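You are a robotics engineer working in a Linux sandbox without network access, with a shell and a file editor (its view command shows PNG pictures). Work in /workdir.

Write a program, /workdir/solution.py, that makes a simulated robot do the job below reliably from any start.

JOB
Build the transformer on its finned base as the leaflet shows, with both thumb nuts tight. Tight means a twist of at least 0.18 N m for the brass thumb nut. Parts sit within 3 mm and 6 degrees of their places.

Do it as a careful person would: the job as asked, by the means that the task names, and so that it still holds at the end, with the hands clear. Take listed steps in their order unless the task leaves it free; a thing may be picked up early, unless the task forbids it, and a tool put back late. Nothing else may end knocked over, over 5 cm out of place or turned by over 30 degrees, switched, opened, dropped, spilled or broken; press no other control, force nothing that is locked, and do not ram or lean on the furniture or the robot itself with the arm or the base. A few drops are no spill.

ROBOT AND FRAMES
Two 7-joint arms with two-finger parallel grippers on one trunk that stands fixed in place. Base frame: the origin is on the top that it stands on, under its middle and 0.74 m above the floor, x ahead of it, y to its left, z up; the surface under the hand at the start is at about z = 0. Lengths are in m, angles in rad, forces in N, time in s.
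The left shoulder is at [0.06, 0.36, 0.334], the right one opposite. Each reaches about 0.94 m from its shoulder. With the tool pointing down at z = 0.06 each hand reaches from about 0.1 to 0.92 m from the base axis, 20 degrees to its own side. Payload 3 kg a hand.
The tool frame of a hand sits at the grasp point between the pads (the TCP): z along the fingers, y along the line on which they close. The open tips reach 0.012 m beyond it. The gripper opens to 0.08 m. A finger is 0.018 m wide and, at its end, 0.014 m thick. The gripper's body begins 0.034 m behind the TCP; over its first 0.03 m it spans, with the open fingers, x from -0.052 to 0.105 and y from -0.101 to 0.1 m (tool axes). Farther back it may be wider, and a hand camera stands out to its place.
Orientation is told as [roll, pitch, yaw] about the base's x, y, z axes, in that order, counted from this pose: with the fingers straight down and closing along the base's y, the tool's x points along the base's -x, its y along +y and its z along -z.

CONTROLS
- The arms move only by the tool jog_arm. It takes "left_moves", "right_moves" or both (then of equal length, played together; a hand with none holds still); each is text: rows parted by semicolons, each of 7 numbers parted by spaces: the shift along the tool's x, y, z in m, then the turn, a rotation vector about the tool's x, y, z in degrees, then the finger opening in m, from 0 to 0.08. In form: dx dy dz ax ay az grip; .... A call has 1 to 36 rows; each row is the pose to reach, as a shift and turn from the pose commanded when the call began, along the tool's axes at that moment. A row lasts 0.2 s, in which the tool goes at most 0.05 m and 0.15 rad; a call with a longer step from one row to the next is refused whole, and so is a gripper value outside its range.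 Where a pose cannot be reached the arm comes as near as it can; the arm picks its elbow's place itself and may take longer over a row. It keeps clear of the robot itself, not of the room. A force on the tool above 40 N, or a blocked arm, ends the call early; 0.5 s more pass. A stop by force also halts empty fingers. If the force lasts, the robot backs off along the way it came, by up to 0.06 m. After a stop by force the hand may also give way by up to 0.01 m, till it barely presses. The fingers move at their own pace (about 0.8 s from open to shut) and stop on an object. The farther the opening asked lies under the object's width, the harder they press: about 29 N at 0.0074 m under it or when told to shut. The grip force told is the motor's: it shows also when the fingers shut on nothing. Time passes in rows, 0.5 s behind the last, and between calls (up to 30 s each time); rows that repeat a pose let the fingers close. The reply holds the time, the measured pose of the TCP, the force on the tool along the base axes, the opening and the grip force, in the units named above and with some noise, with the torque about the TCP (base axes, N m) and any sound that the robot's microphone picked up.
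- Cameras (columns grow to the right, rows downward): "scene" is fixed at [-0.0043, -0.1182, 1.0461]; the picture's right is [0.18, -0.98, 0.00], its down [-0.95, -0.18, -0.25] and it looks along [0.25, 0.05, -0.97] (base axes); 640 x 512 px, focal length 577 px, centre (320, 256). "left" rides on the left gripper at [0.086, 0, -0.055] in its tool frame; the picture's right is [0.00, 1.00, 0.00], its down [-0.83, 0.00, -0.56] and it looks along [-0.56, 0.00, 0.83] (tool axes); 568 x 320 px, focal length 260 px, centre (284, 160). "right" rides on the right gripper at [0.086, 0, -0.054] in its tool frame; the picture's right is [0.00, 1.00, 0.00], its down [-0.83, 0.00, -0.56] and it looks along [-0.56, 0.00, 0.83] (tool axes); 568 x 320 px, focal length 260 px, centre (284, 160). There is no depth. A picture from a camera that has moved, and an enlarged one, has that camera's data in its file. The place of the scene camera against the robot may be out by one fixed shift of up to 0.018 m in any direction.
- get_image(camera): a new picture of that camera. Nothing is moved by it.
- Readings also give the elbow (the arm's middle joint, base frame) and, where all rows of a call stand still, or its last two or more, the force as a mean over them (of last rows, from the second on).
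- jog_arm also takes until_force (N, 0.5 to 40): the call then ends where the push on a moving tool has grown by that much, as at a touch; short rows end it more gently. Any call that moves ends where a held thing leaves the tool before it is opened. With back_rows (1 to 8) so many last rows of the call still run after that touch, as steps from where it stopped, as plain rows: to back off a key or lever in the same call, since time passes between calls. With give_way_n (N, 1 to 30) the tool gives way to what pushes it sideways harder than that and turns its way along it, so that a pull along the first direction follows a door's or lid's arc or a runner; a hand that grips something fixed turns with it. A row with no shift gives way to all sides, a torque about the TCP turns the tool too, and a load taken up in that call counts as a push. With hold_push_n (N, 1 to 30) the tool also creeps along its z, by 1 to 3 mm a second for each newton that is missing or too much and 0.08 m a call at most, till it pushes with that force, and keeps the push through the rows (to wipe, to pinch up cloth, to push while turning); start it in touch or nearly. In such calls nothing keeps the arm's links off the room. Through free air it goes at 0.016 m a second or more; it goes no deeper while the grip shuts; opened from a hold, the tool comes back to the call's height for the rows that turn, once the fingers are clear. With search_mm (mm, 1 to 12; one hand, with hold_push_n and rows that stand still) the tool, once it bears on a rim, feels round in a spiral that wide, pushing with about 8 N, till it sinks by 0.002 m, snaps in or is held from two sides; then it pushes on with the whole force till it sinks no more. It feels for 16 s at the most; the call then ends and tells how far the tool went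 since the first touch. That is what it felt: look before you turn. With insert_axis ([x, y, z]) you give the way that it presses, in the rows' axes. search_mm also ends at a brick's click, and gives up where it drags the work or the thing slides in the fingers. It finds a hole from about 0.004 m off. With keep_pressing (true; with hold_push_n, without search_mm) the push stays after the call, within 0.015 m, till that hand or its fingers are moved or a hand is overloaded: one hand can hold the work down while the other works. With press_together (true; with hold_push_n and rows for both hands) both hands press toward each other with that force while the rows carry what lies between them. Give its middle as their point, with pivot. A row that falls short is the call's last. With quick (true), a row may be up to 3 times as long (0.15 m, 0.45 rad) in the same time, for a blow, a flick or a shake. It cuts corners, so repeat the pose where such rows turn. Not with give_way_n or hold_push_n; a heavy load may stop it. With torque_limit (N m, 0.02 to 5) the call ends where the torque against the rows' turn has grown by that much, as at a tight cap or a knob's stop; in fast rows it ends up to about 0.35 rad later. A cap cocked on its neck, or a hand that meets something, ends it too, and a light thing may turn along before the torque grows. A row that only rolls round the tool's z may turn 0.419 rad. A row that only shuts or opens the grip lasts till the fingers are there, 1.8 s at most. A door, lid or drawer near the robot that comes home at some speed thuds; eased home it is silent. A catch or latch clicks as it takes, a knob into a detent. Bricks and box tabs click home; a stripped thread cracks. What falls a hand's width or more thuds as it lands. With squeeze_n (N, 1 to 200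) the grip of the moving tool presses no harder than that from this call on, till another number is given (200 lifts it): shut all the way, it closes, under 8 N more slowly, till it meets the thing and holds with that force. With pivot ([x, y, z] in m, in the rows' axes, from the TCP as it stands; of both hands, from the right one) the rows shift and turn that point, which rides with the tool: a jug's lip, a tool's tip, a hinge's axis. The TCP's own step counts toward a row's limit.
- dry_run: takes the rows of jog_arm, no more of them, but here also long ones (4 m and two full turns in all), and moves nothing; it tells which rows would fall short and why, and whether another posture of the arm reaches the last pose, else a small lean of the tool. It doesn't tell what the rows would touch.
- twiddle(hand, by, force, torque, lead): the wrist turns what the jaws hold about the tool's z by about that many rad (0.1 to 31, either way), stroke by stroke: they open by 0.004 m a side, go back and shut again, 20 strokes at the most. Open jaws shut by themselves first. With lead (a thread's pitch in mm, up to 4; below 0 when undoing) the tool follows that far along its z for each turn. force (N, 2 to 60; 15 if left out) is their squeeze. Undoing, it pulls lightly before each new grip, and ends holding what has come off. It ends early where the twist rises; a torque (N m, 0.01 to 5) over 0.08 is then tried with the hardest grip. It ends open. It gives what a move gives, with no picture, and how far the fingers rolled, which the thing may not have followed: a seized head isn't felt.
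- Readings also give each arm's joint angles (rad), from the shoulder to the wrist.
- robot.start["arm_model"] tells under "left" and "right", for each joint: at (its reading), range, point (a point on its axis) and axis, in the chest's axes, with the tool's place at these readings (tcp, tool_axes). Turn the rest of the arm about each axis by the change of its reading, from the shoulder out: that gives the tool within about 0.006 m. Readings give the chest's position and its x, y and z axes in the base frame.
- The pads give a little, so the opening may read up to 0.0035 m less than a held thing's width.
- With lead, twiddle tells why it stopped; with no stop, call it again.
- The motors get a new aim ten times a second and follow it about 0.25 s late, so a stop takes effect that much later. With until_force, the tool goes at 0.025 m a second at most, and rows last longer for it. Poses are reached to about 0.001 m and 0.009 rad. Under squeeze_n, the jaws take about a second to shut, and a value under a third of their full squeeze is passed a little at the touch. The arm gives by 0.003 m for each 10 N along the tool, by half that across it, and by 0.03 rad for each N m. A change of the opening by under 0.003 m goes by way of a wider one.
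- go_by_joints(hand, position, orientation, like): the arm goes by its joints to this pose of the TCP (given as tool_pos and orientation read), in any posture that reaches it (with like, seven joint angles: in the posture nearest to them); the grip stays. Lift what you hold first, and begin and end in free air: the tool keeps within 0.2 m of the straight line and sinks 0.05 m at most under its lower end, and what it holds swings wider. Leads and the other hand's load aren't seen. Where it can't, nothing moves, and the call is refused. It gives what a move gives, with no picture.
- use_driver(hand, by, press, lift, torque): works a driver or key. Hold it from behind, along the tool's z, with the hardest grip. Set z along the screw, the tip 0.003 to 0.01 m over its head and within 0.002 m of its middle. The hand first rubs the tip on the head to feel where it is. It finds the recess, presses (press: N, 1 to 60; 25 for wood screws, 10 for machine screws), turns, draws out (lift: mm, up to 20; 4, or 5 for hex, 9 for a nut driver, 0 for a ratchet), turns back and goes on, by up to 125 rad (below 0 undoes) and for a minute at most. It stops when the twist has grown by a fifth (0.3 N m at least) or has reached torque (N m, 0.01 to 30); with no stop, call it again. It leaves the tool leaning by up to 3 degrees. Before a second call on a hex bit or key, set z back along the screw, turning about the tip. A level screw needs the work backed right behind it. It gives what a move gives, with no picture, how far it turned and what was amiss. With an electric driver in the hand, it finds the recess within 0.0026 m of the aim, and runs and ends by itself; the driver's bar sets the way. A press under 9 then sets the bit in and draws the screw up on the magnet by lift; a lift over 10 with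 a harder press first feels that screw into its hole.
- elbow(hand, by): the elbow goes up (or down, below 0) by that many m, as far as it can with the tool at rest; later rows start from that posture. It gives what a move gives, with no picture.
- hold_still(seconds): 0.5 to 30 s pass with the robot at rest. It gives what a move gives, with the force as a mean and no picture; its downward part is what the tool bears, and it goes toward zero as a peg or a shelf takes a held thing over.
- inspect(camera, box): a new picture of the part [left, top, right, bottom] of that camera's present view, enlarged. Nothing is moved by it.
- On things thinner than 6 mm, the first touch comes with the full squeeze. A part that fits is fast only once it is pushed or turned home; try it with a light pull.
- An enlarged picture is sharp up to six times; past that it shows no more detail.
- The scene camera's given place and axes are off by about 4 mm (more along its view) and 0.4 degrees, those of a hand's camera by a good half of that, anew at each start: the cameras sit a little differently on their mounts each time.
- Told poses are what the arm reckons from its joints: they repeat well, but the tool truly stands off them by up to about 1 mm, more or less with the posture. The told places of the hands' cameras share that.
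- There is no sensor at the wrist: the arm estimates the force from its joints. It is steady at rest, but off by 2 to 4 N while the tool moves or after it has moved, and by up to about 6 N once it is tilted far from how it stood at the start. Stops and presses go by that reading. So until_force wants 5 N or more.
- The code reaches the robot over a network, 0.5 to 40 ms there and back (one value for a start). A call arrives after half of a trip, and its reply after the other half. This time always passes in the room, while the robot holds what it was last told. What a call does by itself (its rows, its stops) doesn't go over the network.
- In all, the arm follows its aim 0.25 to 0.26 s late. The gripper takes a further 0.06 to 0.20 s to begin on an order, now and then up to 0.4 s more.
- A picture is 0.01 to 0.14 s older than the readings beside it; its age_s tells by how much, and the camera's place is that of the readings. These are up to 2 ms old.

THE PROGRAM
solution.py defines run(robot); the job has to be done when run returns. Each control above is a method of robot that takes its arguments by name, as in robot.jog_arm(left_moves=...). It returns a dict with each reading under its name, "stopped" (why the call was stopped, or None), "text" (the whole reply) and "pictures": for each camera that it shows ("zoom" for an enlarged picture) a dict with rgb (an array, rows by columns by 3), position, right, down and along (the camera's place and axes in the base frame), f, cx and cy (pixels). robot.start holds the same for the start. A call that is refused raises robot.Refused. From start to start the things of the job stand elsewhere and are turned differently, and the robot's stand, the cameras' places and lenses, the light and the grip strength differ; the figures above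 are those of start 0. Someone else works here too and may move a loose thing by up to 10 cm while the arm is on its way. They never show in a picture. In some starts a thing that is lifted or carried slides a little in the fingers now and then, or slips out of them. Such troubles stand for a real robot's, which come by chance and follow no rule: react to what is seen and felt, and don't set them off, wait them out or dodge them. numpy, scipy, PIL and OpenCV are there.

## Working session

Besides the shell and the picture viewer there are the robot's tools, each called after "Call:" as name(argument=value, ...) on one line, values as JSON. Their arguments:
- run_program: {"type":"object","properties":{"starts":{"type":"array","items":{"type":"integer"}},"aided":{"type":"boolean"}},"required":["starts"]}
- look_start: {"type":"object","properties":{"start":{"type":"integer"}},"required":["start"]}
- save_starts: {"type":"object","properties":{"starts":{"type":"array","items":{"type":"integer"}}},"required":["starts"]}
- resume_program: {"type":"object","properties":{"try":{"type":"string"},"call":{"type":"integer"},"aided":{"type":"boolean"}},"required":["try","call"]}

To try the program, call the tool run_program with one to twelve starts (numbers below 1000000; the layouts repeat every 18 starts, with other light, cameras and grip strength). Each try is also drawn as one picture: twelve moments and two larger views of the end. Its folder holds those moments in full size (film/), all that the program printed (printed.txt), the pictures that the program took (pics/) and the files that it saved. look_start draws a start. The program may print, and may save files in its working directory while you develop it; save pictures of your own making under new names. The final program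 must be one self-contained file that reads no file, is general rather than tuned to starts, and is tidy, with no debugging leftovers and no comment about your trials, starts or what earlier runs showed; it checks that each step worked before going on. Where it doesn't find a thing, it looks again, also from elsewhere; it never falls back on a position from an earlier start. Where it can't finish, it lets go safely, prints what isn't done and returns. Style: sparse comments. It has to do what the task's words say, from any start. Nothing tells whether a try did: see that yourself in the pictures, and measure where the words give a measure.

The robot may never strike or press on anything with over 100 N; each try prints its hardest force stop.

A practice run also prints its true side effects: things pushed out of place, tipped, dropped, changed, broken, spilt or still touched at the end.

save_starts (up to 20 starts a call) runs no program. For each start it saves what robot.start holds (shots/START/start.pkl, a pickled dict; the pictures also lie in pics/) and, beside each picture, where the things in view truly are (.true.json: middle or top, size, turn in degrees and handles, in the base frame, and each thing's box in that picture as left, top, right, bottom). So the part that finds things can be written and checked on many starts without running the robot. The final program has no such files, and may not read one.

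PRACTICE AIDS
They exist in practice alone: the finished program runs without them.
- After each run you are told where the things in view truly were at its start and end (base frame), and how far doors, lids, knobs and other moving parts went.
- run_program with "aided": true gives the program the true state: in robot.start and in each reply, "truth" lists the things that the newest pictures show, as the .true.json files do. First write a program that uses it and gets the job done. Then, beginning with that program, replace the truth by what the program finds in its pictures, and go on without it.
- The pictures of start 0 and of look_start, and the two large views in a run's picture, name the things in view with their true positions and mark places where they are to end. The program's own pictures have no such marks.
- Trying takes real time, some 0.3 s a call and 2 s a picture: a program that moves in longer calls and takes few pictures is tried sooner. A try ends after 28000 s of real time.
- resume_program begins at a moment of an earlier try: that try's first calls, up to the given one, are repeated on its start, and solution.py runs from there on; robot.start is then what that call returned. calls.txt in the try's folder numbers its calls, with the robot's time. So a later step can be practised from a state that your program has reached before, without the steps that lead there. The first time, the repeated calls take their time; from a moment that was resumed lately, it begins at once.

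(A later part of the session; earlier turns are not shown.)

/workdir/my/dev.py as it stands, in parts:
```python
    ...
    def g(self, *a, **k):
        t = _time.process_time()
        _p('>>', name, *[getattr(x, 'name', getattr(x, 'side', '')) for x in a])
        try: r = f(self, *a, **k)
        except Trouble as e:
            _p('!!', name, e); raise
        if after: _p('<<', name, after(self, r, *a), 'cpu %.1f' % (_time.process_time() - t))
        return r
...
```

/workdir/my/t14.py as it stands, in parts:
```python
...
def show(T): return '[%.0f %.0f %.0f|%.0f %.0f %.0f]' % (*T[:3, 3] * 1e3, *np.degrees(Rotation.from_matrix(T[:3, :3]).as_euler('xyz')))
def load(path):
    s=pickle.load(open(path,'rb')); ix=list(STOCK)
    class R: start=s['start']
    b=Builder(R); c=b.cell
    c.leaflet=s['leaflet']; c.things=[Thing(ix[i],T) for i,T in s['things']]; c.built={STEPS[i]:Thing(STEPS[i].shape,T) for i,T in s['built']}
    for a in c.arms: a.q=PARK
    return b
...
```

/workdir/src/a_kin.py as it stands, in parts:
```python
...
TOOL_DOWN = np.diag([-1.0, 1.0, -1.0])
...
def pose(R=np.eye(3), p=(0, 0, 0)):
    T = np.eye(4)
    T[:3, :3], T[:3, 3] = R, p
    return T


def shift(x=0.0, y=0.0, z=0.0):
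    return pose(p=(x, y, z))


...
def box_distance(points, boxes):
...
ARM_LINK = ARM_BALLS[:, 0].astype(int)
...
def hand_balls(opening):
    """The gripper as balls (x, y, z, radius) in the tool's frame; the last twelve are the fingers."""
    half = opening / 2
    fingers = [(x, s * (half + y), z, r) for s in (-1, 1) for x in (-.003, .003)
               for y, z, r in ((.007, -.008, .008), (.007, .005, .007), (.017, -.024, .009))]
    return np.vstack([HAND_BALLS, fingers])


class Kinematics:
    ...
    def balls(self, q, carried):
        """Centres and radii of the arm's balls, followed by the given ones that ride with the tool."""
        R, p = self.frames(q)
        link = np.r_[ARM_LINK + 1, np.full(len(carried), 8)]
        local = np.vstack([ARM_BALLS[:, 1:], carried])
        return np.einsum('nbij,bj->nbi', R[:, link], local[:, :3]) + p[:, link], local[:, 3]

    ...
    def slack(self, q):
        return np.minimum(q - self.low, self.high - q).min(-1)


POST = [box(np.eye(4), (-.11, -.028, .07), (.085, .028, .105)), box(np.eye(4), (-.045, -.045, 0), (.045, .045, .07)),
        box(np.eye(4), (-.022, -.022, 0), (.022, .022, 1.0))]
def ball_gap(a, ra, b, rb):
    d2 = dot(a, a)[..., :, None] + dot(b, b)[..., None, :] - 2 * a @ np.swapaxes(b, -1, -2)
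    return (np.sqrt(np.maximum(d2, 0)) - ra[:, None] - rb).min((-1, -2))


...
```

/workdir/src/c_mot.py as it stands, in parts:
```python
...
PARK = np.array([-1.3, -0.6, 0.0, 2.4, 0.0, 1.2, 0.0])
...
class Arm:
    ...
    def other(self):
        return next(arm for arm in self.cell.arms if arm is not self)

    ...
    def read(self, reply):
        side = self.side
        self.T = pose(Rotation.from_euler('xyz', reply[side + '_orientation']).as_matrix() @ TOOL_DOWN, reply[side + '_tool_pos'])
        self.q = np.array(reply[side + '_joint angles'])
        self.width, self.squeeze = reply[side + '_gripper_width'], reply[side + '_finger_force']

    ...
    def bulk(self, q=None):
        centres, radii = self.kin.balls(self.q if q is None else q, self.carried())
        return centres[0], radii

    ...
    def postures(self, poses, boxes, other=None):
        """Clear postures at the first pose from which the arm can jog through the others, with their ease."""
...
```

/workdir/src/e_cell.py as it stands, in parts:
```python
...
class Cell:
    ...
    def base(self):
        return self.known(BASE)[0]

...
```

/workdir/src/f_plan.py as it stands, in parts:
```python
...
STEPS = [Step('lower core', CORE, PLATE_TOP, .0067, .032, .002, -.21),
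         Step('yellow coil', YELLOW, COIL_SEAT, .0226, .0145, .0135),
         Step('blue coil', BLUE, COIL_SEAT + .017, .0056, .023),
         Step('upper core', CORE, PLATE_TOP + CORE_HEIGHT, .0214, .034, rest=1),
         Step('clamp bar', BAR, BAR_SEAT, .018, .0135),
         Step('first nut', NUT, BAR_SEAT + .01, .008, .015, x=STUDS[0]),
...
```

```bash
cd /workdir && cat > my/t18.py <<'EOF'
exec(open('my/t14.py').read().split("if __name__")[0])
def parts(centres, radii, other):
    link = np.r_[ARM_LINK, np.full(len(radii) - len(ARM_LINK), 7)]
    forearm = np.zeros(len(link), bool)
    forearm[np.flatnonzero(link == 4)[:3]] = True
    pairs = [(link >= 4, link == -1, .04), (link >= 4, link == 0, .03), (link >= 5, link == 1, .028), (link == 7, forearm, .025)]
    gaps = [ball_gap(centres[:, a], radii[a], centres[:, b], radii[b]) - margin for a, b, margin in pairs]
    moving = link >= 1
    gaps.append((box_distance(centres[:, moving], POST) - radii[moving]).min(1) - .004)
    gaps.append(ball_gap(centres[:, moving], radii[moving], *other) - .047)
    return np.array(gaps).T
if __name__=='__main__':
  b=load('runs/036_start23/state0.pkl'); c=b.cell
  print(c.arms[0].kin.low,c.arms[0].kin.high)
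  for step in (STEPS[0],STEPS[1],STEPS[4],STEPS[5],STEPS[6]):
   for a in c.arms:
    for seat in step.seats[::max(1,len(step.seats)//4)]:
        T0=c.base.T@seat@step.grasp
        for h in (step.high, step.high-.02, 0):
            T=shift(z=h)@T0
            q=a.kin.postures(T); 
            if not len(q): print(step.name,a.side,show(T@pose(TOOL_DOWN)),'none'); continue
            cen,r=a.kin.balls(q,hand_balls(.05)); g=parts(cen,r,a.other.bulk(PARK))
            k=np.minimum(g.min(1),a.kin.slack(q)/12).argmax()
            print(step.name,a.side,show(T@pose(TOOL_DOWN)),len(q),q[k],g[k])
EOF
OMP_NUM_THREADS=1 python3 my/t18.py; ls my; grep -n "dry_run" -l my/* 
```

```text
[-2.862 -1.728 -2.862  0.105 -2.862 -0.576 -3.648] [2.862 1.728 2.862 3.037 2.862 3.124 2.077]
lower core left [244 232 171|-0 -12 74] none
lower core left [244 232 151|-0 -12 74] none
lower core left [244 232 58|-0 -12 74] 41 [ 0.933  0.305  0.027  2.687  2.591 -0.329 -0.347] [0.032 0.051 0.112 0.171 0.102 0.253]
lower core left [245 235 171|0 -12 -106] 2 [ 0.602 -0.165 -0.306  2.771 -2.828 -0.545  1.329] [0.063 0.033 0.054 0.16  0.234 0.387]
lower core left [245 235 151|0 -12 -106] 7 [ 0.398 -0.098 -0.148  2.79  -2.717 -0.491  1.169] [0.05  0.031 0.069 0.161 0.224 0.375]
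lower core left [245 235 58|0 -12 -106] 48 [-0.324  0.275  0.488  2.782 -2.619 -0.163  0.93 ] [0.019 0.033 0.098 0.169 0.216 0.409]
lower core right [244 232 171|-0 -12 74] 31 [ 0.637  0.434  0.631  2.096 -0.475  0.521  0.292] [0.381 0.268 0.315 0.192 0.09  0.   ]
lower core right [244 232 151|-0 -12 74] 31 [ 0.476  0.556  0.794  2.073 -0.721  0.554  0.451] [0.364 0.271 0.314 0.19  0.107 0.003]
lower core right [244 232 58|-0 -12 74] 34 [ 0.47   0.829  0.773  1.991 -1.113  0.538  0.691] [0.32  0.274 0.333 0.192 0.123 0.025]
lower core right [245 235 171|0 -12 -106] 25 [ 1.205  0.523  0.076  1.723 -0.048  1.108 -3.139] [ 0.432  0.305  0.369  0.189  0.062 -0.024]
lower core right [245 235 151|0 -12 -106] 26 [ 0.856  0.61   0.483  1.722 -0.305  1.102 -2.979] [ 0.424  0.311  0.369  0.191  0.103 -0.02 ]
lower core right [245 235 58|0 -12 -106] 24 [-2.558 -0.952 -2.323  1.68  -0.752  1.098 -2.74 ] [ 0.386  0.286  0.373  0.192  0.161 -0.009]
yellow coil left [240 221 154|-0 0 74] 8 [ 2.607  0.199 -2.076  2.732 -2.794 -0.534 -1.623] [0.063 0.051 0.018 0.162 0.156 0.307]
yellow coil left [240 221 134|-0 0 74] 24 [ 2.301  0.189 -1.785  2.743 -2.728 -0.474 -1.703] [0.053 0.048 0.021 0.165 0.148 0.305]
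yellow coil left [240 221 51|-0 0 74] 55 [ 0.911  0.258 -0.442  2.743 -2.551 -0.197 -1.942] [0.032 0.049 0.092 0.171 0.14  0.294]
yellow coil left [248 247 154|0 -0 -106] 6 [ 2.601  0.207 -2.185  2.759 -2.802 -0.528  1.409] [0.052 0.038 0.013 0.162 0.161 0.32 ]
yellow coil left [248 247 134|0 -0 -106] 18 [ 2.301  0.188 -1.901  2.77  -2.738 -0.466  1.329] [0.041 0.035 0.014 0.164 0.155 0.31 ]
yellow coil left [248 247 51|0 -0 -106] 47 [ 0.852  0.24  -0.556  2.805 -2.375 -0.182  0.85 ] [0.019 0.036 0.081 0.168 0.192 0.313]
yellow coil right [240 221 154|-0 0 74] 32 [ 1.804  0.481 -0.561  1.986  0.361  0.772 -0.267] [ 0.403  0.256  0.337  0.184  0.01  -0.002]
yellow coil right [240 221 134|-0 0 74] 32 [ 0.929  0.476  0.351  1.995 -0.244  0.71   0.132] [0.399 0.277 0.336 0.186 0.09  0.004]
yellow coil right [240 221 51|-0 0 74] 32 [ 1.376  0.623 -0.104  1.977  0.117  0.547 -0.107] [0.375 0.273 0.338 0.193 0.029 0.015]
yellow coil right [248 247 154|0 -0 -106] 24 [ 0.718  0.571  0.604  1.869 -0.427  0.833 -2.9  ] [ 0.41   0.296  0.352  0.202  0.115 -0.018]
yellow coil right [248 247 134|0 -0 -106] 24 [ 1.369  0.517 -0.104  1.887  0.076  0.741 -3.219] [ 0.408  0.284  0.35   0.193  0.049 -0.012]
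yellow coil right [248 247 51|0 -0 -106] 23 [-2.353 -0.767 -2.637  1.838 -0.561  0.682 -2.82 ] [0.374 0.278 0.356 0.206 0.12  0.002]
clamp bar left [244 234 153|-0 0 74] 10 [-1.42   0.192  2.143  2.745  2.815 -0.525 -0.825] [0.057 0.01  0.085 0.162 0.166 0.28 ]
clamp bar left [244 234 133|-0 0 74] 26 [ 2.045 -0.178 -1.306  2.756  2.75  -0.464 -0.746] [0.046 0.041 0.017 0.166 0.158 0.285]
clamp bar left [244 234 105|-0 0 74] 44 [ 1.793  0.179 -1.353  2.767 -2.649 -0.377 -1.862] [0.035 0.039 0.025 0.167 0.151 0.298]
clamp bar left [244 234 153|0 -0 -106] 6 [ 2.627  0.191 -2.145  2.745 -2.817 -0.524  1.488] [0.057 0.044 0.016 0.163 0.161 0.321]
clamp bar left [244 234 133|0 -0 -106] 20 [ 2.301  0.177 -1.836  2.755 -2.752 -0.463  1.409] [0.046 0.041 0.017 0.165 0.154 0.309]
clamp bar left [244 234 105|0 -0 -106] 36 [ 1.809  0.188 -1.376  2.771 -2.625 -0.38   1.249] [0.035 0.039 0.024 0.167 0.149 0.296]
clamp bar right [244 234 153|-0 0 74] 33 [ 1.267  0.446  0.003  1.943 -0.002  0.752 -0.027] [ 0.409  0.279  0.343  0.188  0.07  -0.01 ]
clamp bar right [244 234 133|-0 0 74] 34 [ 1.104  0.49   0.174  1.944 -0.124  0.718  0.052] [ 0.403  0.281  0.342  0.188  0.078 -0.004]
clamp bar right [244 234 105|-0 0 74] 32 [ 1.268  0.536  0.003  1.943 -0.002  0.662 -0.027] [0.395 0.279 0.342 0.192 0.054 0.004]
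clamp bar right [244 234 153|0 -0 -106] 25 [ 1.559  0.467 -0.305  1.939  0.196  0.764 -3.299] [ 0.409  0.274  0.343  0.189  0.042 -0.01 ]
clamp bar right [244 234 133|0 -0 -106] 24 [ 1.205  0.483  0.068  1.945 -0.048  0.715 -3.139] [ 0.403  0.28   0.342  0.197  0.069 -0.004]
clamp bar right [244 234 105|0 -0 -106] 25 [ 1.214  0.537  0.058  1.943 -0.048  0.663 -3.139] [0.395 0.28  0.342 0.197 0.059 0.004]
first nut left [257 279 154|-0 0 74] 10 [ 1.439 -0.228 -0.909  2.782  2.781 -0.53  -0.985] [0.045 0.027 0.016 0.163 0.214 0.329]
first nut left [257 279 134|-0 0 74] 28 [ 1.707 -0.204 -1.162  2.793  2.716 -0.467 -0.905] [0.033 0.025 0.01  0.167 0.206 0.332]
first nut left [257 279 116|-0 0 74] 38 [ 1.9    0.329 -1.755  2.853 -2.37  -0.473 -2.421] [0.024 0.023 0.008 0.156 0.132 0.276]
first nut left [257 279 154|0 0 164] 10 [ 2.486  0.228 -2.233  2.782 -2.781 -0.53  -0.347] [0.086 0.075 0.021 0.156 0.162 0.319]
first nut left [257 279 134|0 0 164] 28 [ 2.217  0.203 -1.98   2.793 -2.717 -0.467 -0.426] [0.076 0.072 0.01  0.162 0.162 0.312]
first nut left [257 279 116|0 0 164] 38 [ 2.024 -0.329 -1.387  2.853  2.37  -0.473  1.09 ] [0.069 0.07  0.008 0.161 0.177 0.334]
first nut left [257 279 154|0 -0 -106] 6 [ 2.515  0.219 -2.255  2.78  -2.801 -0.527  1.249] [0.045 0.027 0.012 0.16  0.165 0.322]
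first nut left [257 279 134|0 -0 -106] 14 [ 2.234  0.194 -1.99   2.791 -2.736 -0.464  1.169] [0.033 0.025 0.01  0.162 0.164 0.315]
first nut left [257 279 116|0 -0 -106] 26 [ 1.905  0.305 -1.75   2.844 -2.413 -0.46   0.77 ] [0.024 0.023 0.008 0.157 0.137 0.282]
first nut left [257 279 154|-0 -0 -16] 12 [ 2.521  0.217 -2.26   2.779 -2.804 -0.526 -3.458] [0.039 0.015 0.023 0.156 0.166 0.322]
first nut left [257 279 134|-0 -0 -16] 20 [ 1.691 -0.194 -1.152  2.791  2.736 -0.464 -2.501] [0.026 0.014 0.01  0.156 0.208 0.333]
first nut left [257 279 116|-0 -0 -16] 26 [ 2.019 -0.305 -1.392  2.844  2.412 -0.46  -2.102] [0.017 0.011 0.008 0.161 0.179 0.333]
first nut right [257 279 154|-0 0 74] 30 [-2.326 -0.642 -2.615  1.72  -0.399  0.888  0.212] [ 0.42   0.291  0.369  0.176  0.109 -0.032]
first nut right [257 279 134|-0 0 74] 30 [-2.548 -0.802 -2.335  1.699 -0.692  0.95   0.371] [ 0.408  0.284  0.371  0.171  0.152 -0.025]
first nut right [257 279 116|-0 0 74] 30 [ 0.742  0.745  0.611  1.712 -0.54   0.859  0.292] [ 0.408  0.313  0.37   0.177  0.126 -0.016]
first nut right [257 279 154|0 0 164] 28 [ 0.722  0.681  0.641  1.713 -0.495  0.914 -1.304] [ 0.419  0.313  0.37   0.157  0.127 -0.012]
first nut right [257 279 134|0 0 164] 28 [-2.729 -1.012 -2.048  1.669 -0.994  1.115 -1.065] [ 0.394  0.274  0.375  0.147  0.168 -0.012]
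first nut right [257 279 116|0 0 164] 28 [ 0.435  1.019  1.051  1.669 -0.994  1.079 -1.065] [ 0.389  0.321  0.375  0.149  0.168 -0.01 ]
first nut right [257 279 154|0 -0 -106] 24 [ 0.52   0.824  0.914  1.69  -0.753  1.017 -2.74 ] [ 0.412  0.318  0.372  0.195  0.156 -0.032]
first nut right [257 279 134|0 -0 -106] 24 [ 0.929  0.642  0.39   1.728 -0.313  0.833 -2.979] [ 0.416  0.309  0.368  0.202  0.09  -0.025]
first nut right [257 279 116|0 -0 -106] 24 [ 0.949  0.67   0.364  1.728 -0.313  0.801 -2.979] [ 0.411  0.309  0.368  0.203  0.086 -0.016]
first nut right [257 279 154|-0 -0 -16] 26 [ 1.224  0.569  0.055  1.734 -0.04   0.84   1.568] [ 0.423  0.304  0.368  0.164  0.053 -0.033]
first nut right [257 279 134|-0 -0 -16] 26 [-2.583 -0.831 -2.285  1.694 -0.742  0.973  1.967] [ 0.406  0.283  0.372  0.153  0.156 -0.021]
first nut right [257 279 116|-0 -0 -16] 26 [ 0.828  0.708  0.507  1.72  -0.442  0.83   1.808] [ 0.409  0.311  0.369  0.161  0.108 -0.01 ]
second nut left [231 188 154|-0 0 74] 6 [-1.017  0.171  1.915  2.682  2.825 -0.54  -0.666] [0.081 0.031 0.11  0.159 0.122 0.233]
second nut left [231 188 134|-0 0 74] 24 [-0.679  0.175  1.592  2.693  2.758 -0.483 -0.586] [0.072 0.031 0.121 0.163 0.115 0.24 ]
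second nut left [231 188 116|-0 0 74] 35 [-0.392  0.189  1.32   2.7    2.692 -0.432 -0.506] [0.065 0.038 0.121 0.166 0.108 0.249]
second nut left [231 188 154|0 0 164] 6 [-0.998  0.182  1.903  2.684  2.804 -0.542  0.93 ] [0.114 0.036 0.123 0.155 0.12  0.232]
second nut left [231 188 134|0 0 164] 24 [ 2.25   0.171 -1.589  2.692 -2.765 -0.482  0.052] [0.106 0.104 0.036 0.155 0.143 0.274]
second nut left [231 188 116|0 0 164] 35 [ 1.959  0.186 -1.313  2.7   -2.699 -0.431 -0.027] [0.099 0.103 0.046 0.16  0.135 0.282]
second nut left [231 188 154|0 -0 -106] 2 [ 2.556  0.191 -1.895  2.686 -2.787 -0.545  1.648] [0.081 0.072 0.03  0.163 0.15  0.27 ]
second nut left [231 188 134|0 -0 -106] 18 [ 2.255  0.194 -1.608  2.697 -2.72  -0.489  1.568] [0.072 0.068 0.036 0.165 0.138 0.276]
second nut left [231 188 116|0 -0 -106] 28 [ 1.942  0.178 -1.29   2.697 -2.72  -0.429  1.568] [0.065 0.067 0.046 0.169 0.137 0.28 ]
second nut left [231 188 154|-0 -0 -16] 4 [ 2.56   0.189 -1.897  2.686 -2.791 -0.544 -3.059] [0.076 0.063 0.038 0.151 0.15  0.269]
second nut left [231 188 134|-0 -0 -16] 22 [ 2.255  0.191 -1.606  2.697 -2.724 -0.488 -3.139] [0.066 0.06  0.036 0.155 0.139 0.276]
second nut left [231 188 116|-0 -0 -16] 32 [-0.376  0.181  1.298  2.698  2.713 -0.429 -2.102] [0.058 0.043 0.121 0.162 0.11  0.249]
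second nut right [231 188 154|-0 0 74] 31 [ 0.65   0.405  0.627  2.118 -0.357  0.722  0.212] [0.37  0.265 0.31  0.185 0.082 0.023]
second nut right [231 188 134|-0 0 74] 32 [ 1.635  0.394 -0.367  2.127  0.228  0.656 -0.187] [0.366 0.245 0.317 0.189 0.033 0.027]
second nut right [231 188 116|-0 0 74] 32 [ 0.633  0.504  0.634  2.112 -0.478  0.669  0.292] [0.363 0.266 0.311 0.186 0.092 0.032]
second nut right [231 188 154|0 0 164] 33 [ 1.328  0.329 -0.06   2.129  0.031  0.684 -1.623] [0.38  0.253 0.317 0.171 0.053 0.031]
second nut right [231 188 134|0 0 164] 34 [ 1.126  0.372  0.142  2.132 -0.086  0.644 -1.543] [0.377 0.256 0.317 0.171 0.063 0.03 ]
second nut right [231 188 116|0 0 164] 34 [ 0.543  0.542  0.727  2.104 -0.564  0.696 -1.224] [0.362 0.268 0.31  0.165 0.099 0.032]
second nut right [231 188 154|0 -0 -106] 26 [ 1.613  0.349 -0.348  2.126  0.184  0.694 -3.299] [0.396 0.246 0.317 0.19  0.035 0.023]
second nut right [231 188 134|0 -0 -106] 24 [ 0.82   0.409  0.449  2.125 -0.283  0.664 -2.979] [0.38  0.262 0.316 0.203 0.079 0.027]
second nut right [231 188 116|0 -0 -106] 25 [ 0.061  1.239  1.38   2.026 -1.345  1.262 -2.421] [0.323 0.269 0.312 0.181 0.127 0.032]
second nut right [231 188 154|-0 -0 -16] 30 [ 0.968  0.344  0.302  2.127 -0.158  0.691  1.648] [0.38  0.259 0.317 0.168 0.068 0.023]
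second nut right [231 188 134|-0 -0 -16] 30 [ 1.579  0.387 -0.311  2.129  0.191  0.652  1.409] [0.377 0.247 0.317 0.176 0.037 0.03 ]
second nut right [231 188 116|-0 -0 -16] 30 [ 1.543  0.421 -0.272  2.129  0.191  0.615  1.409] [0.374 0.249 0.317 0.177 0.04  0.032]
a.png
b.png
dev.py
devlib.py
e1.py
e2.py
e3.py
ed.py
k1.py
k2.py
k3.py
m1.py
m2.py
m3.py
m4.py
m5.py
m6.py
meas.py
mont.py
ov0.png
ov1.png
ov2.png
p1.py
p2.py
p3.py
p4.py
p5.py
p_survey.py
replay.py
showlog.py
t1.py
t10.py
t11.py
t12.py
t12.txt
t13.py
t14.py
t15.py
t16.py
t17.py
t18.py
t2.py
t3.py
t4.py
t5.py
t5.txt
t6.py
t7.py
t8.py
t9.py
v1.py
v2.py
my/p5.py
```

```bash
cd /workdir && grep PROBE runs/035_start3/dev.txt | cut -c1-700 | head -12; grep PROBE runs/035_start10/dev.txt | cut -c1-700 | head -12; head -30 my/k3.py; ls runs/035_start10/*.jpg
```

```text
[26 26s] PROBE right (0.128, 0.241, 0.0145) 77 -14 model -0.0219 q [ 0.46  0.54  0.87  2.29 -1.06  0.43  0.83] right hand would fall short: row 7, 8 (row 7: the arm would meet the robot's body; short by 0.005 m and 0.0 rad; no clear posture reaches the last pose from here; it does with the tool turned by [0.227, 0.14, 0.052] rad about the base axes)
[27 26s] PROBE   nearer 0.01 right hand would fall short: row 7, 8 (row 7: the arm would meet the robot's body; short by 0.018 m and 0.0 rad; no clear posture reaches the last pose from here; it does with the tool turned by [0.436, 0.262, 0.087] rad about the base axes)
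[28 26s] PROBE   nearer 0.02 right hand would fall short: row 6, 7, 8 (row 6: the arm would meet the robot's body; short by 0.013 m and 0.0 rad; no clear posture reaches the last pose from here)
[29 26s] PROBE   nearer 0.03 right hand would fall short: row 5, 6, 7, 8 (row 5: the arm would meet the robot's body; short by 0.007 m and 0.0 rad; no clear posture reaches the last pose from here)
[30 26s] PROBE   nearer 0.04 right hand would fall short: row 5, 6, 7, 8 (row 5: the arm would meet the robot's body; short by 0.016 m and 0.0 rad; no clear posture reaches the last pose from here)
[34 32s] PROBE right (0.141, 0.254, 0.0145) 167 -14 model -0.0231 q [ 0.48  0.62  0.86  2.12 -0.37  0.64 -1.38] right hand would fall short: row 7, 8 (row 7: the arm would meet the robot's body; short by 0.012 m and 0.0 rad; no clear posture reaches the last pose from here; it does with the tool turned by [0.052, 0.262, 0.0] rad about the base axes)
[35 32s] PROBE   nearer 0.01 right hand would fall short: row 6, 7, 8 (row 6: the arm would meet the robot's body; short by 0.012 m and 0.0 rad; no clear posture reaches the last pose from here)
[36 32s] PROBE   nearer 0.02 right hand would fall short: row 5, 6, 7, 8 (row 5: the arm would meet the robot's body; short by 0.009 m and 0.0 rad; no clear posture reaches the last pose from here)
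[37 32s] PROBE   nearer 0.03 right hand would fall short: row 5, 6, 7, 8 (row 5: the arm would meet the robot's body; short by 0.017 m and 0.0 rad; no clear posture reaches the last pose from here)
[38 32s] PROBE   nearer 0.04 right hand would fall short: row 4, 5, 6, 7, 8 (row 4: the arm would meet the robot's body; short by 0.009 m and 0.0 rad; no clear posture reaches the last pose from here)
[38 32s] PROBE no pre (0.131, 0.256, 0.0145) 167 0
[41 36s] PROBE right (0.128, 0.241, 0.0145) 77 0 model -0.0391 q [ 0.5   0.45  0.9   2.21 -0.55  0.71  0.43] right hand would fall short: row 6, 7, 8 (row 6: the arm would meet the other arm; short by 0.014 m and 0.0 rad; no clear posture reaches the last pose from here; it does with the tool turned by [0.436, 0.279, 0.0] rad about the base axes)
[29 23s] PROBE no view a pose is beyond the right arm
[29 23s] PROBE no view no clear way for the right arm
[29 23s] PROBE no view a pose is beyond the right arm
[29 23s] PROBE no view a pose is beyond the left arm
[31 33s] PROBE no view no clear way for the left arm
[31 33s] PROBE no way no clear way for the right arm
[37 58s] PROBE left (0.085, -0.01, 0.026) -61 60 model -0.0001 q [ 0.44  0.95  0.97  1.89 -0.29  1.7   0.66] left hand would fall short: row 7, 8 (row 7: the arm would meet the robot's body; short by 0.004 m and 0.0 rad; no clear posture reaches the last pose from here; it does with the tool turned by [-0.122, 0.227, 0.454] rad about the base axes)
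[38 58s] PROBE   nearer 0.01 left hand would fall short: row 7, 8 (row 7: the arm would meet the robot's body; short by 0.015 m and 0.0 rad; no clear posture reaches the last pose from here)
[39 58s] PROBE   nearer 0.02 left hand would fall short: row 6, 7, 8 (row 6: the arm would meet the robot's body; short by 0.008 m and 0.0 rad; no clear posture reaches the last pose from here)
[40 58s] PROBE   nearer 0.04 left hand would fall short: row 5, 6, 7, 8 (row 5: the arm would meet the robot's body; short by 0.004 m and 0.0 rad; no clear posture reaches the last pose from here)
[40 58s] PROBE no pre (0.085, -0.01, 0.026) -78 60
import sys,pickle,re; sys.path.insert(0,'src')
from a_kin import *
st=pickle.load(open('shots/12/start.pkl','rb'))
K={s:Kinematics(st,s) for s in('left','right')}
B=pickle.load(open('runs/010_start12/bound.pkl','rb'))
for b in B:
    if not b['txt'] or b['kind']!='post': continue
    h=b['h']
    c,r=K[h].balls(b['q'],hand_balls(.04)); c=c[0]
    link=np.r_[ARM_LINK,np.full(len(r)-len(ARM_LINK),7)]
    D=np.linalg.norm(c[:,None]-c[None],axis=2)-r[:,None]-r; D[(link[:,None]-link[None])<3]=1
    i,j=np.unravel_index(D.argmin(),D.shape)
    P=np.hypot(c[:,0],c[:,1])-r; P[link<2]=1; k=P.argmin()
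    Pb=box_distance(c,POST[:1])-r; kk=Pb.argmin()
    print('self %3d (%d/%d,%d/%d) axis %3d ball %d at %s | plate %d ball %d at %s'%(D.min()*1e3,link[i],i,link[j],j,P.min()*1e3,k,c[k].round(3),Pb.min()*1e3,kk,c[kk].round(3)),np.round(b['q'],1) if b['leg']==.01 else '')
runs/035_start10/ov_001.jpg
runs/035_start10/ov_002.jpg
runs/035_start10/ov_003.jpg
runs/035_start10/ov_004.jpg
runs/035_start10/ov_005.jpg
runs/035_start10/ov_006.jpg
runs/035_start10/ov_007.jpg
runs/035_start10/ov_008.jpg
runs/035_start10/ov_009.jpg
runs/035_start10/ov_010.jpg
runs/035_start10/ov_011.jpg
runs/035_start10/ov_012.jpg
runs/035_start10/ov_013.jpg
```

```bash
cd /workdir && cat my/t12.py | head -40; echo; cat my/p4.py | head -60; grep -n "SHORT\|REFUSED" runs/036_start*/dev.txt | cut -c1-260 | head -60
```

```text
exec(open('my/t5.py').read().split("if __name__")[0])
for step in STEPS[:6]:
    for k,rest in enumerate(step.shape.rests):
        b=setup(12); c=b.cell; th=c.known(step.shape)[0]
        for o in c.known(step.shape)[1:]: c.things.remove(o)
        th.T=flat(*th.middle[:2],.7)@rest; t=time.time()
        try: print(step.name,k,chain(b,step)[1],'%.0fs'%(time.time()-t),flush=True)
        except Trouble as e: print(step.name,k,'FAIL',e)


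def _rel(b, side='left'):
    tr = b.cell.robot.get_image(camera=side)['truth']
    base = [t for t in tr if 'base' in t['name']][0]
    nuts = sorted([t for t in tr if 'nut' in t['name']], key=lambda t: t['centre'][1])
    return 'base %.0f rel %s' % (base['yaw'], [(t['yaw'] - base['yaw']) % 360 for t in nuts])
def run(robot):
    b = _load_state(robot, '/workdir/runs/032_start2/state7.pkl')
    step, nut = STEPS[-1], b.cell.built[-1]
    arm = b.return_to(step, nut); R = b.cell.robot
    def ready(squeeze, back=0.0):
        arm.set_grip(.04)
        arm.roll(b.roll_room(arm)[0] + .2 + back); b.gauge(arm, step, nut); arm.move(b.centre_on(arm, step, nut)); arm.set_grip(0, squeeze_n=squeeze)
    def raw(rows, **k):
        r = arm.act('jog_arm', left_moves='; '.join('0 0 0 0 0 %.2f 0' % np.degrees(a) for a in rows), **k); return r
    _p('PROBE start', _rel(b))
    for rep in range(2):
        ready(200); arm.roll(2.4); _p('PROBE normal', _rel(b))
    for rep in range(2):
        ready(200)
        try: r = raw([1.2, 2.4, 2.4], quick=True)
        except robot.Refused as e: r = raw([.44, .88, 1.32, 1.76, 2.2, 2.2], quick=True)
        _p('PROBE quick', _rel(b), r['stopped'])
    ready(200, 1); arm.set_grip(.04)
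    r = arm.act('twiddle', hand='left', by=2, torque=.3, lead=1); _p('PROBE twiddle', _rel(b))
    for cycle in range(3):
        ready(200, 2.0); arm.roll(-1.9); _p('PROBE undone', _rel(b))
        ready(200); out = []
        for k in range(8):
            out += [arm.roll(.015, .000002) for _ in range(20)]
            _p('PROBE ramp %d' % k, 'M %.3f' % np.mean(out[-20:]), 'last10 %.3f' % np.mean(out[-10:]), _rel(b), 'w %.1f' % (arm.width * 1e3))
        _p('RAMP', list(np.round(out, 3)))
    ready(200, 2.0); arm.roll(-1.9); _p('PROBE undone', _rel(b))
    for sq in (4, 8, 12, 16, 20, 200):
        ready(sq); r = raw(np.arange(1, 25) * .1); _p('PROBE squeeze', sq, r['left_finger_force'], _rel(b))
    ready(200); arm.roll(2.4); _p('PROBE normal', _rel(b))
    arm.set_grip(.04); b.withdraw(arm)
runs/036_start19/dev.txt:297:[251 314s] left go_by_joints REFUSED it found no way there; nothing moved q [ 0.76  0.61  0.55  1.75 -0.27  0.92 -1.35] like [ 0.84  0.95  0.6   1.24 -0.27  1.15 -1.78] from [260.3 -263.1 164.0|-177.1 5.0 22.0] to [ 268.43 -347.87 
runs/036_start24/dev.txt:205:[198 266s] right go_by_joints REFUSED it found no way there; nothing moved q [ 0.05  0.24  0.82  2.36  2.2  -0.24 -0.57] like [ 0.24  0.24  0.77  2.28  1.49  0.08 -0.46] from [422.4 -63.6 154.7|153.6 -2.2 130.3] to [417.34 102.28 2
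runs/036_start25/dev.txt:153:[150 190s] right go_by_joints REFUSED it found no way there; nothing moved q [ 0.84 -0.71  0.32  2.54  0.11  0.78 -2.54] like [ 1.24 -1.45  0.09  2.49  0.18  0.92 -2.81] from [230.3 40.1 461.6|-167.6 -27.7 24.7] to [  74.08 -144.58
runs/036_start25/dev.txt:157:[153 194s] right go_by_joints REFUSED it found no way there; nothing moved q [ 1.23 -1.45  0.09  2.49  0.2   0.92 -2.82] like [ 0.93 -1.34  0.67  2.42  0.44  1.   -2.94] from [74.5 -145.1 722.6|-135.3 -58.4 29.3] to [-68.92 -13.11 
runs/036_start25/dev.txt:160:[156 198s] right jog_arm move<hop  p [-53.4 -31.4 625.6] err [15.5 -18.3 23.6|3.3 2.1 0.1] w 66.2 ff 0.2 F [ 0.3  0.8 -0.1]  SHORT
runs/036_start25/dev.txt:161:[157 198s] right jog_arm move<hop  p [-53.3 -31.5 625.7] err [15.6 -18.4 23.7|3.3 2.1 0.1] w 66.2 ff 0.1 F [ 0.7  1.1 -0.1]  SHORT
runs/036_start25/dev.txt:168:[159 199s] right go_by_joints REFUSED it found no way there; nothing moved q [ 1.15 -1.25  0.54  2.45  0.17  0.93 -2.75] like [ 1.05 -1.13  1.24  2.28  0.66  1.2  -3.02] from [-53.0 -31.7 625.7|178.3 -56.0 68.3] to [-305.03  -47.72
runs/036_start25/dev.txt:169:[160 205s] right jog_arm move<hop  p [-53.  -31.7 625.7] err [93.0 -16.7 70.7|10.5 5.9 -7.4] w 77.7 ff 0.0 F [ 2.4 -0.2  0.1]  SHORT
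runs/036_start25/dev.txt:170:[161 206s] right jog_arm move<hop  p [-53.  -31.7 625.7] err [93.0 -16.7 70.7|10.5 5.9 -7.4] w 77.7 ff 0.0 F [ 2.3 -0.1  0.2]  SHORT
runs/036_start25/dev.txt:178:[183 248s] left go_by_joints REFUSED it found no way there; nothing moved q [ 2.62  0.9  -1.67  2.65  1.05  1.88  0.13] like [ 2.59  1.54 -1.81  2.83  1.32  2.12 -0.03] from [137.8 99.8 166.3|165.2 -47.0 -169.9] to [201.92 141.27 1
runs/036_start25/dev.txt:190:[199 283s] left go_by_joints REFUSED it found no way there; nothing moved q [-2.02 -0.5  -1.28  2.76  1.76 -0.37 -1.88] like [-2.46 -0.52 -1.83  2.78  1.94 -0.54 -2.18] from [-283.4 233.7 158.7|-173.5 24.1 13.2] to [ 12.39 105.13  
runs/036_start25/dev.txt:193:[202 287s] left jog_arm move<hop  p [-57.5 106.4  90.8] err [-69.9 1.3 13.8|-3.8 4.2 -9.6] w 79.9 ff 0.2 F [-0.3  1.7 -0.2]  SHORT
runs/036_start25/dev.txt:194:[203 288s] left jog_arm move<hop  p [-57.7 106.4  90.8] err [-70.1 1.3 13.8|-3.9 4.1 -9.6] w 79.9 ff 0.0 F [0.  2.1 0. ]  SHORT
runs/036_start25/dev.txt:198:[205 289s] left jog_arm recover<g  p [-57.7 106.4  90.8] err [0.0 0.0 -79.2|0.0 0.0 0.0] w 79.9 ff 0.0 F [0.1 2.3 0.5]  SHORT
runs/036_start25/dev.txt:202:[209 320s] left go_by_joints REFUSED it found no way there; nothing moved q [-0.06 -0.68  0.61  0.79  2.35  0.27 -2.95] like [ 0.04 -0.7   1.07  1.1   2.48  0.18 -3.02] from [-113.7 96.7 1195.3|28.1 -16.4 3.5] to [-119.98 -147.48 1
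runs/036_start25/dev.txt:204:[211 324s] left jog_arm move<hop  p [ -98.6  -32.3 1121.7] err [0.4 38.2 27.4|-4.0 -2.5 2.7] w 79.9 ff 0.0 F [1.8 0.7 1.2]  SHORT
runs/036_start25/dev.txt:205:[212 324s] left jog_arm move<hop  p [ -98.1  -32.8 1121.5] err [0.9 37.7 27.2|-3.9 -2.6 2.7] w 79.9 ff 0.0 F [1.3 0.2 2.1]  SHORT
runs/036_start25/dev.txt:212:[214 325s] left go_by_joints REFUSED it found no way there; nothing moved q [ 0.12 -0.58  0.96  0.9   2.38  0.13 -3.19] like [ 0.17 -0.64  1.07  1.11  1.49  0.02 -2.59] from [-98.2 -32.8 1121.5|39.9 -6.3 -7.7] to [-131.38  -77.77 1
runs/036_start25/dev.txt:213:[215 340s] left jog_arm move<hop  p [ -98.1  -32.8 1121.5] err [3.2 16.8 17.3|-5.0 1.3 -4.7] w 79.9 ff 0.1 F [ 0.6 -0.1  0.8]  SHORT
runs/036_start25/dev.txt:214:[216 341s] left jog_arm move<hop  p [ -98.1  -32.8 1121.5] err [3.2 16.8 17.3|-5.0 1.3 -4.7] w 79.9 ff 0.0 F [ 0.7 -0.2  1.2]  SHORT
runs/036_start25/dev.txt:221:[218 342s] left go_by_joints REFUSED it found no way there; nothing moved q [ 0.12 -0.58  0.96  0.9   2.38  0.13 -3.19] like [-0.14 -1.02  0.63  1.26  1.76  0.32 -2.36] from [-98.2 -32.8 1121.5|39.9 -6.3 -7.7] to [-101.63  -29.48 1
runs/036_start25/dev.txt:223:[220 350s] left jog_arm move<hop  p [-101.8  -36.2 1110.8] err [0.8 -0.4 13.1|-4.0 1.6 -9.0] w 79.9 ff 0.0 F [-1.9 -0.4  1.4]  SHORT
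runs/036_start25/dev.txt:224:[221 351s] left jog_arm move<hop  p [-101.8  -36.2 1110.8] err [-0.2 -6.7 27.8|-6.8 -0.1 -18.3] w 79.9 ff 0.0 F [-1.7 -0.4  1.5]  SHORT
runs/036_start25/dev.txt:225:[222 352s] left jog_arm move<hop  p [-101.8  -36.2 1110.8] err [-0.2 -6.7 27.8|-6.8 -0.1 -18.3] w 79.9 ff 0.0 F [-1.5 -0.2  1.6]  SHORT
runs/036_start25/dev.txt:237:[237 404s] right go_by_joints REFUSED it found no way there; nothing moved q [ 0.17 -0.88  1.64  2.06  1.01  1.29 -3.01] like [-0.31 -0.99  1.9   2.22  1.19  1.24 -3.3 ] from [-188.8 136.0 229.9|-177.9 4.4 70.8] to [ 20.48 117.57  
runs/036_start25/dev.txt:251:[251 434s] right go_by_joints REFUSED it found no way there; nothing moved q [ 0.57 -1.21  1.36  2.16  0.99  1.28 -3.28] like [ 0.65 -1.23  0.59  2.12  0.96  1.38 -3.32] from [-249.5 75.0 304.7|168.3 -12.9 98.2] to [-116.29   16.31
runs/036_start25/dev.txt:253:[253 437s] right jog_arm move<hop  p [-204.8   75.5  472.1] err [-29.9 13.1 -81.1|-6.7 -4.4 1.8] w 52.2 ff 21.2 F [ 0.3 -0.1 -0.4]  SHORT
runs/036_start25/dev.txt:254:[254 437s] right jog_arm move<hop  p [-204.8   75.6  472. ] err [-29.9 13.2 -81.2|-6.7 -4.4 1.8] w 52.2 ff 21.3 F [ 0.1 -0.1 -0.5]  SHORT
runs/036_start25/dev.txt:289:[285 479s] right go_by_joints REFUSED it found no way there; nothing moved q [ 0.13  0.23  1.2   2.52  1.97 -0.38 -0.07] like [-0.07  0.26  1.33  2.49  1.16 -0.25 -0.54] from [268.0 3.0 156.7|157.8 -1.5 139.0] to [317.55 110.03 221
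runs/036_start35/dev.txt:14:[24 29s] left go_by_joints REFUSED it found no way there; nothing moved q [-0.61  1.17  1.72  2.74 -1.08  1.62  1.08] like [-0.85  1.64  1.72  2.83 -1.45  1.68  1.49] from [177.9 108.2 154.8|166.3 -19.0 125.0] to [218.49  81.89 169.
```

```bash
cd /workdir && grep -n "does not go down" runs/036_start30/dev.txt | head -3; n=$(grep -n "does not go down" runs/036_start30/dev.txt | head -1 | cut -d: -f1); sed -n "$((n-28)),$((n+22))p" runs/036_start30/dev.txt | cut -c1-210; sed -n 415,425p runs/036_start30/calls.txt | cut -c1-300
```

```text
440:[424 603s] !! run_down the nut does not go down
461:[436 619s] !! run_down the nut does not go down
482:[448 634s] !! run_down the nut does not go down
[403 580s] left jog_arm pick<g  p [ 508.9 -195.5  154.9] err [0.9 0.5 0.5|0.0 0.0 0.0] w 25.0 ff 22.5 F [-0.9 -1.  -2.2]  
[404 580s]   fit#167 check_load nut share 0.99 n 85 d [0.1 -0.1 0.1|0.1 0.3 0.0] 
[404 580s] >> insert left second nut
[409 586s]   fit#168 refit base share 0.91 n 513 d [-0.1 -0.2 0.6|0.1 0.0 -0.3] 
[410 586s]   fit#169 check_load nut share 0.98 n 85 d [-0.2 -0.2 0.1|-0.1 0.1 -0.0] 
[411 588s] left jog_arm move<line_up  p [352.5  67.4 134. ] err [0.6 -1.2 -0.2|0.0 0.2 -0.0] w 25.0 ff 22.8 F [-0.5  0.7  0.1]  
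[412 588s]   fit#170 refit base share 0.92 n 459 d [-0.1 -0.2 0.7|0.2 0.0 0.1] 
[412 588s]   fit#171 check_load nut share 0.98 n 85 d [-0.1 0.0 0.0|-0.0 0.1 -0.0] 
[413 589s] left jog_arm move<line_up  p [350.6  69.3 131.7] err [-0.9 0.7 -0.0|-0.0 -0.4 -0.1] w 25.0 ff 22.5 F [ 1.2  0.6 -0.1]  
[414 589s]   fit#172 refit base share 0.90 n 451 d [-0.1 0.1 0.6|0.1 0.0 -0.0] 
[414 589s]   fit#173 check_load nut share 0.96 n 85 d [0.0 0.0 -0.0|0.1 0.0 0.0] 
[415 591s] left jog_arm insert<g {'until_force': 6} p [351.1  68.6 121. ] err [-0.3 -0.2 3.3|0.2 0.2 -0.1] w 25.0 ff 22.7 F [ 0.5  0.8 -0.1] stopped in row 8 (left hand): the force on the tool changed by as muc
[416 593s] left jog_arm insert<g {'hold_push_n': np.float64(7.566666666666666), 'give_way_n': 2} p [351.1  68.6 120.9] err [0.0 0.0 -0.1|-0.1 0.1 -0.0] w 25.0 ff 22.8 F [-0.3  0.2  6.7]  
[417 593s]   fit#174 refit base share 0.93 n 412 d [-0.6 -0.2 0.6|0.1 0.1 0.3] 
[417 593s]   fit#175 check_load nut share 0.98 n 84 d [-0.1 -0.0 0.0|0.3 0.2 0.0] 
[417 593s] LEFT [5.26 5.26 5.28 5.28 5.13 5.13 5.15 5.15]
[418 596s] left jog_arm set_in<advance  p [351.1  68.3 120.5] err [0.0 -0.3 -0.5|0.7 -0.4 -160.4] w 25.0 ff 22.9 F [ 1.2 -1.2  4.2]  
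[419 597s] left jog_arm set_grip<let_go  p [351.1  68.3 120.4] err [0.0 0.0 -0.1|0.0 0.0 0.0] w 39.0 ff 0.0 F [ 1.4  0.9 -0.1]  
[420 598s] left jog_arm move<set_in  p [350.   69.7 120.3] err [-0.9 1.0 -2.1|0.2 -0.2 -0.1] w 39.0 ff 0.1 F [ 2.1  1.2 -1. ]  
[421 599s] left jog_arm move<set_in  p [351.1  68.5 122.9] err [0.2 -0.2 0.5|-0.1 0.3 -0.1] w 39.0 ff 0.0 F [ 1.4  1.5 -1.5]  
[421 599s] >> hand_at second nut
[421 599s] >> run_down left second nut 
[422 602s] left jog_arm g<tighten  p [350.9  68.5 122.9] err [-0.0 -0.2 0.5|-0.0 -0.3 -78.7] w 39.0 ff 0.1 F [1.2 0.9 0.3]  
[423 602s]   fit#176 refit base share 0.86 n 434 d [0.6 0.0 -0.0|0.0 -0.0 -0.7] 
[423 602s]   fit#177 locate nut share 0.92 n 93 d [-0.1 -0.2 0.8|0.1 -0.5 -0.0] 
[423 602s]   fit#178 locate nut share 0.92 n 93 d [-0.1 -0.2 2.3|0.1 -0.5 -0.0] 
[423 602s] NUT [-0.1 -0.2 5.6|0.1 -0.5 -0.0]
[424 603s] left jog_arm move<run_down  p [351.4  67.8 121.6] err [-0.2 -0.3 0.0|0.1 0.3 -0.4] w 39.0 ff 0.1 F [0.3 1.8 0.8]  
[424 603s] !! run_down the nut does not go down
[424 603s] >> recover second nut 
[425 604s] left jog_arm set_grip<recover  p [351.3  67.8 121.5] err [-0.1 0.0 -0.1|0.0 0.0 0.0] w 51.1 ff 0.1 F [0.  1.5 0.8]  
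[426 606s] left jog_arm recover<g  p [351.3  68.3 170.2] err [0.0 0.5 0.2|0.0 0.0 0.0] w 51.1 ff 0.1 F [-0.2  0.4 -1.6]  
[427 606s] >> hand_at second nut
[430 612s]   fit#179 refit base share 0.96 n 588 d [0.2 0.4 0.0|0.1 -0.2 0.7] 
[430 612s]   fit#180 locate nut share 0.90 n 89 d [0.0 -0.2 -0.1|0.1 0.1 0.0] 
[430 612s]   fit#181 locate nut share 0.90 n 89 d [0.4 -0.2 1.6|-0.0 -0.2 0.0] 
[431 612s]   fit#182 refit base share 0.98 n 588 d [0.1 0.2 -0.1|0.1 -0.2 -0.0] 
[431 612s]   fit#183 locate nut share 0.92 n 89 d [0.1 -0.3 -0.1|0.1 -0.0 -0.0] 
[431 612s]   fit#184 locate nut share 0.93 n 89 d [0.1 -0.3 1.3|0.1 -0.0 -0.0] 
[431 612s] NUT [0.1 -0.3 5.4|0.1 -0.0 -0.0]
[432 613s] left jog_arm move<hand_at  p [351.   67.  141.5] err [-0.4 -1.0 0.2|0.1 -0.1 0.2] w 46.0 ff 0.0 F [-1.2  0.4  0.4]  
[433 615s] left jog_arm hand_at<g {'until_force': 8} p [351.4  68.3 121.7] err [0.0 0.3 0.4|-0.2 0.4 -0.1] w 46.0 ff 0.0 F [ 1.3  1.5 -0.3]  
[433 615s] >> run_down left second nut 
[434 617s] left jog_arm g<tighten  p [351.3  68.5 121.3] err [-0.1 0.5 -0.0|0.4 -0.2 177.6] w 46.0 ff 0.1 F [ 0.7  0.  -0.3]  
[435 617s]   fit#185 refit base share 1.00 n 384 d [-0.9 0.1 -0.7|-0.0 -0.1 0.1] 
[435 617s]   fit#186 locate nut share 0.99 n 89 d [0.2 0.1 0.5|-0.1 0.2 -0.0] 
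[435 617s]   fit#187 locate nut share 0.99 n 89 d [0.2 0.1 2.0|-0.0 0.2 -0.0] 
[435 617s] NUT [0.2 0.1 5.9|-0.1 0.2 -0.0]
[436 619s] left jog_arm move<run_down  p [351.6  68.8 121.3] err [0.3 -0.2 0.0|0.4 0.0 -0.1] w 46.0 ff 0.0 F [0.8 1.1 0.2]  
[436 619s] !! run_down the nut does not go down
[436 619s] >> recover second nut 
415 591.4 s jog_arm
416 593.2 s jog_arm
417 593.2 s inspect
418 595.6 s jog_arm
419 597.1 s jog_arm
420 598.1 s jog_arm
421 599.0 s jog_arm
422 602.1 s jog_arm
423 602.2 s get_image
424 603.4 s jog_arm
425 604.5 s jog_arm
```

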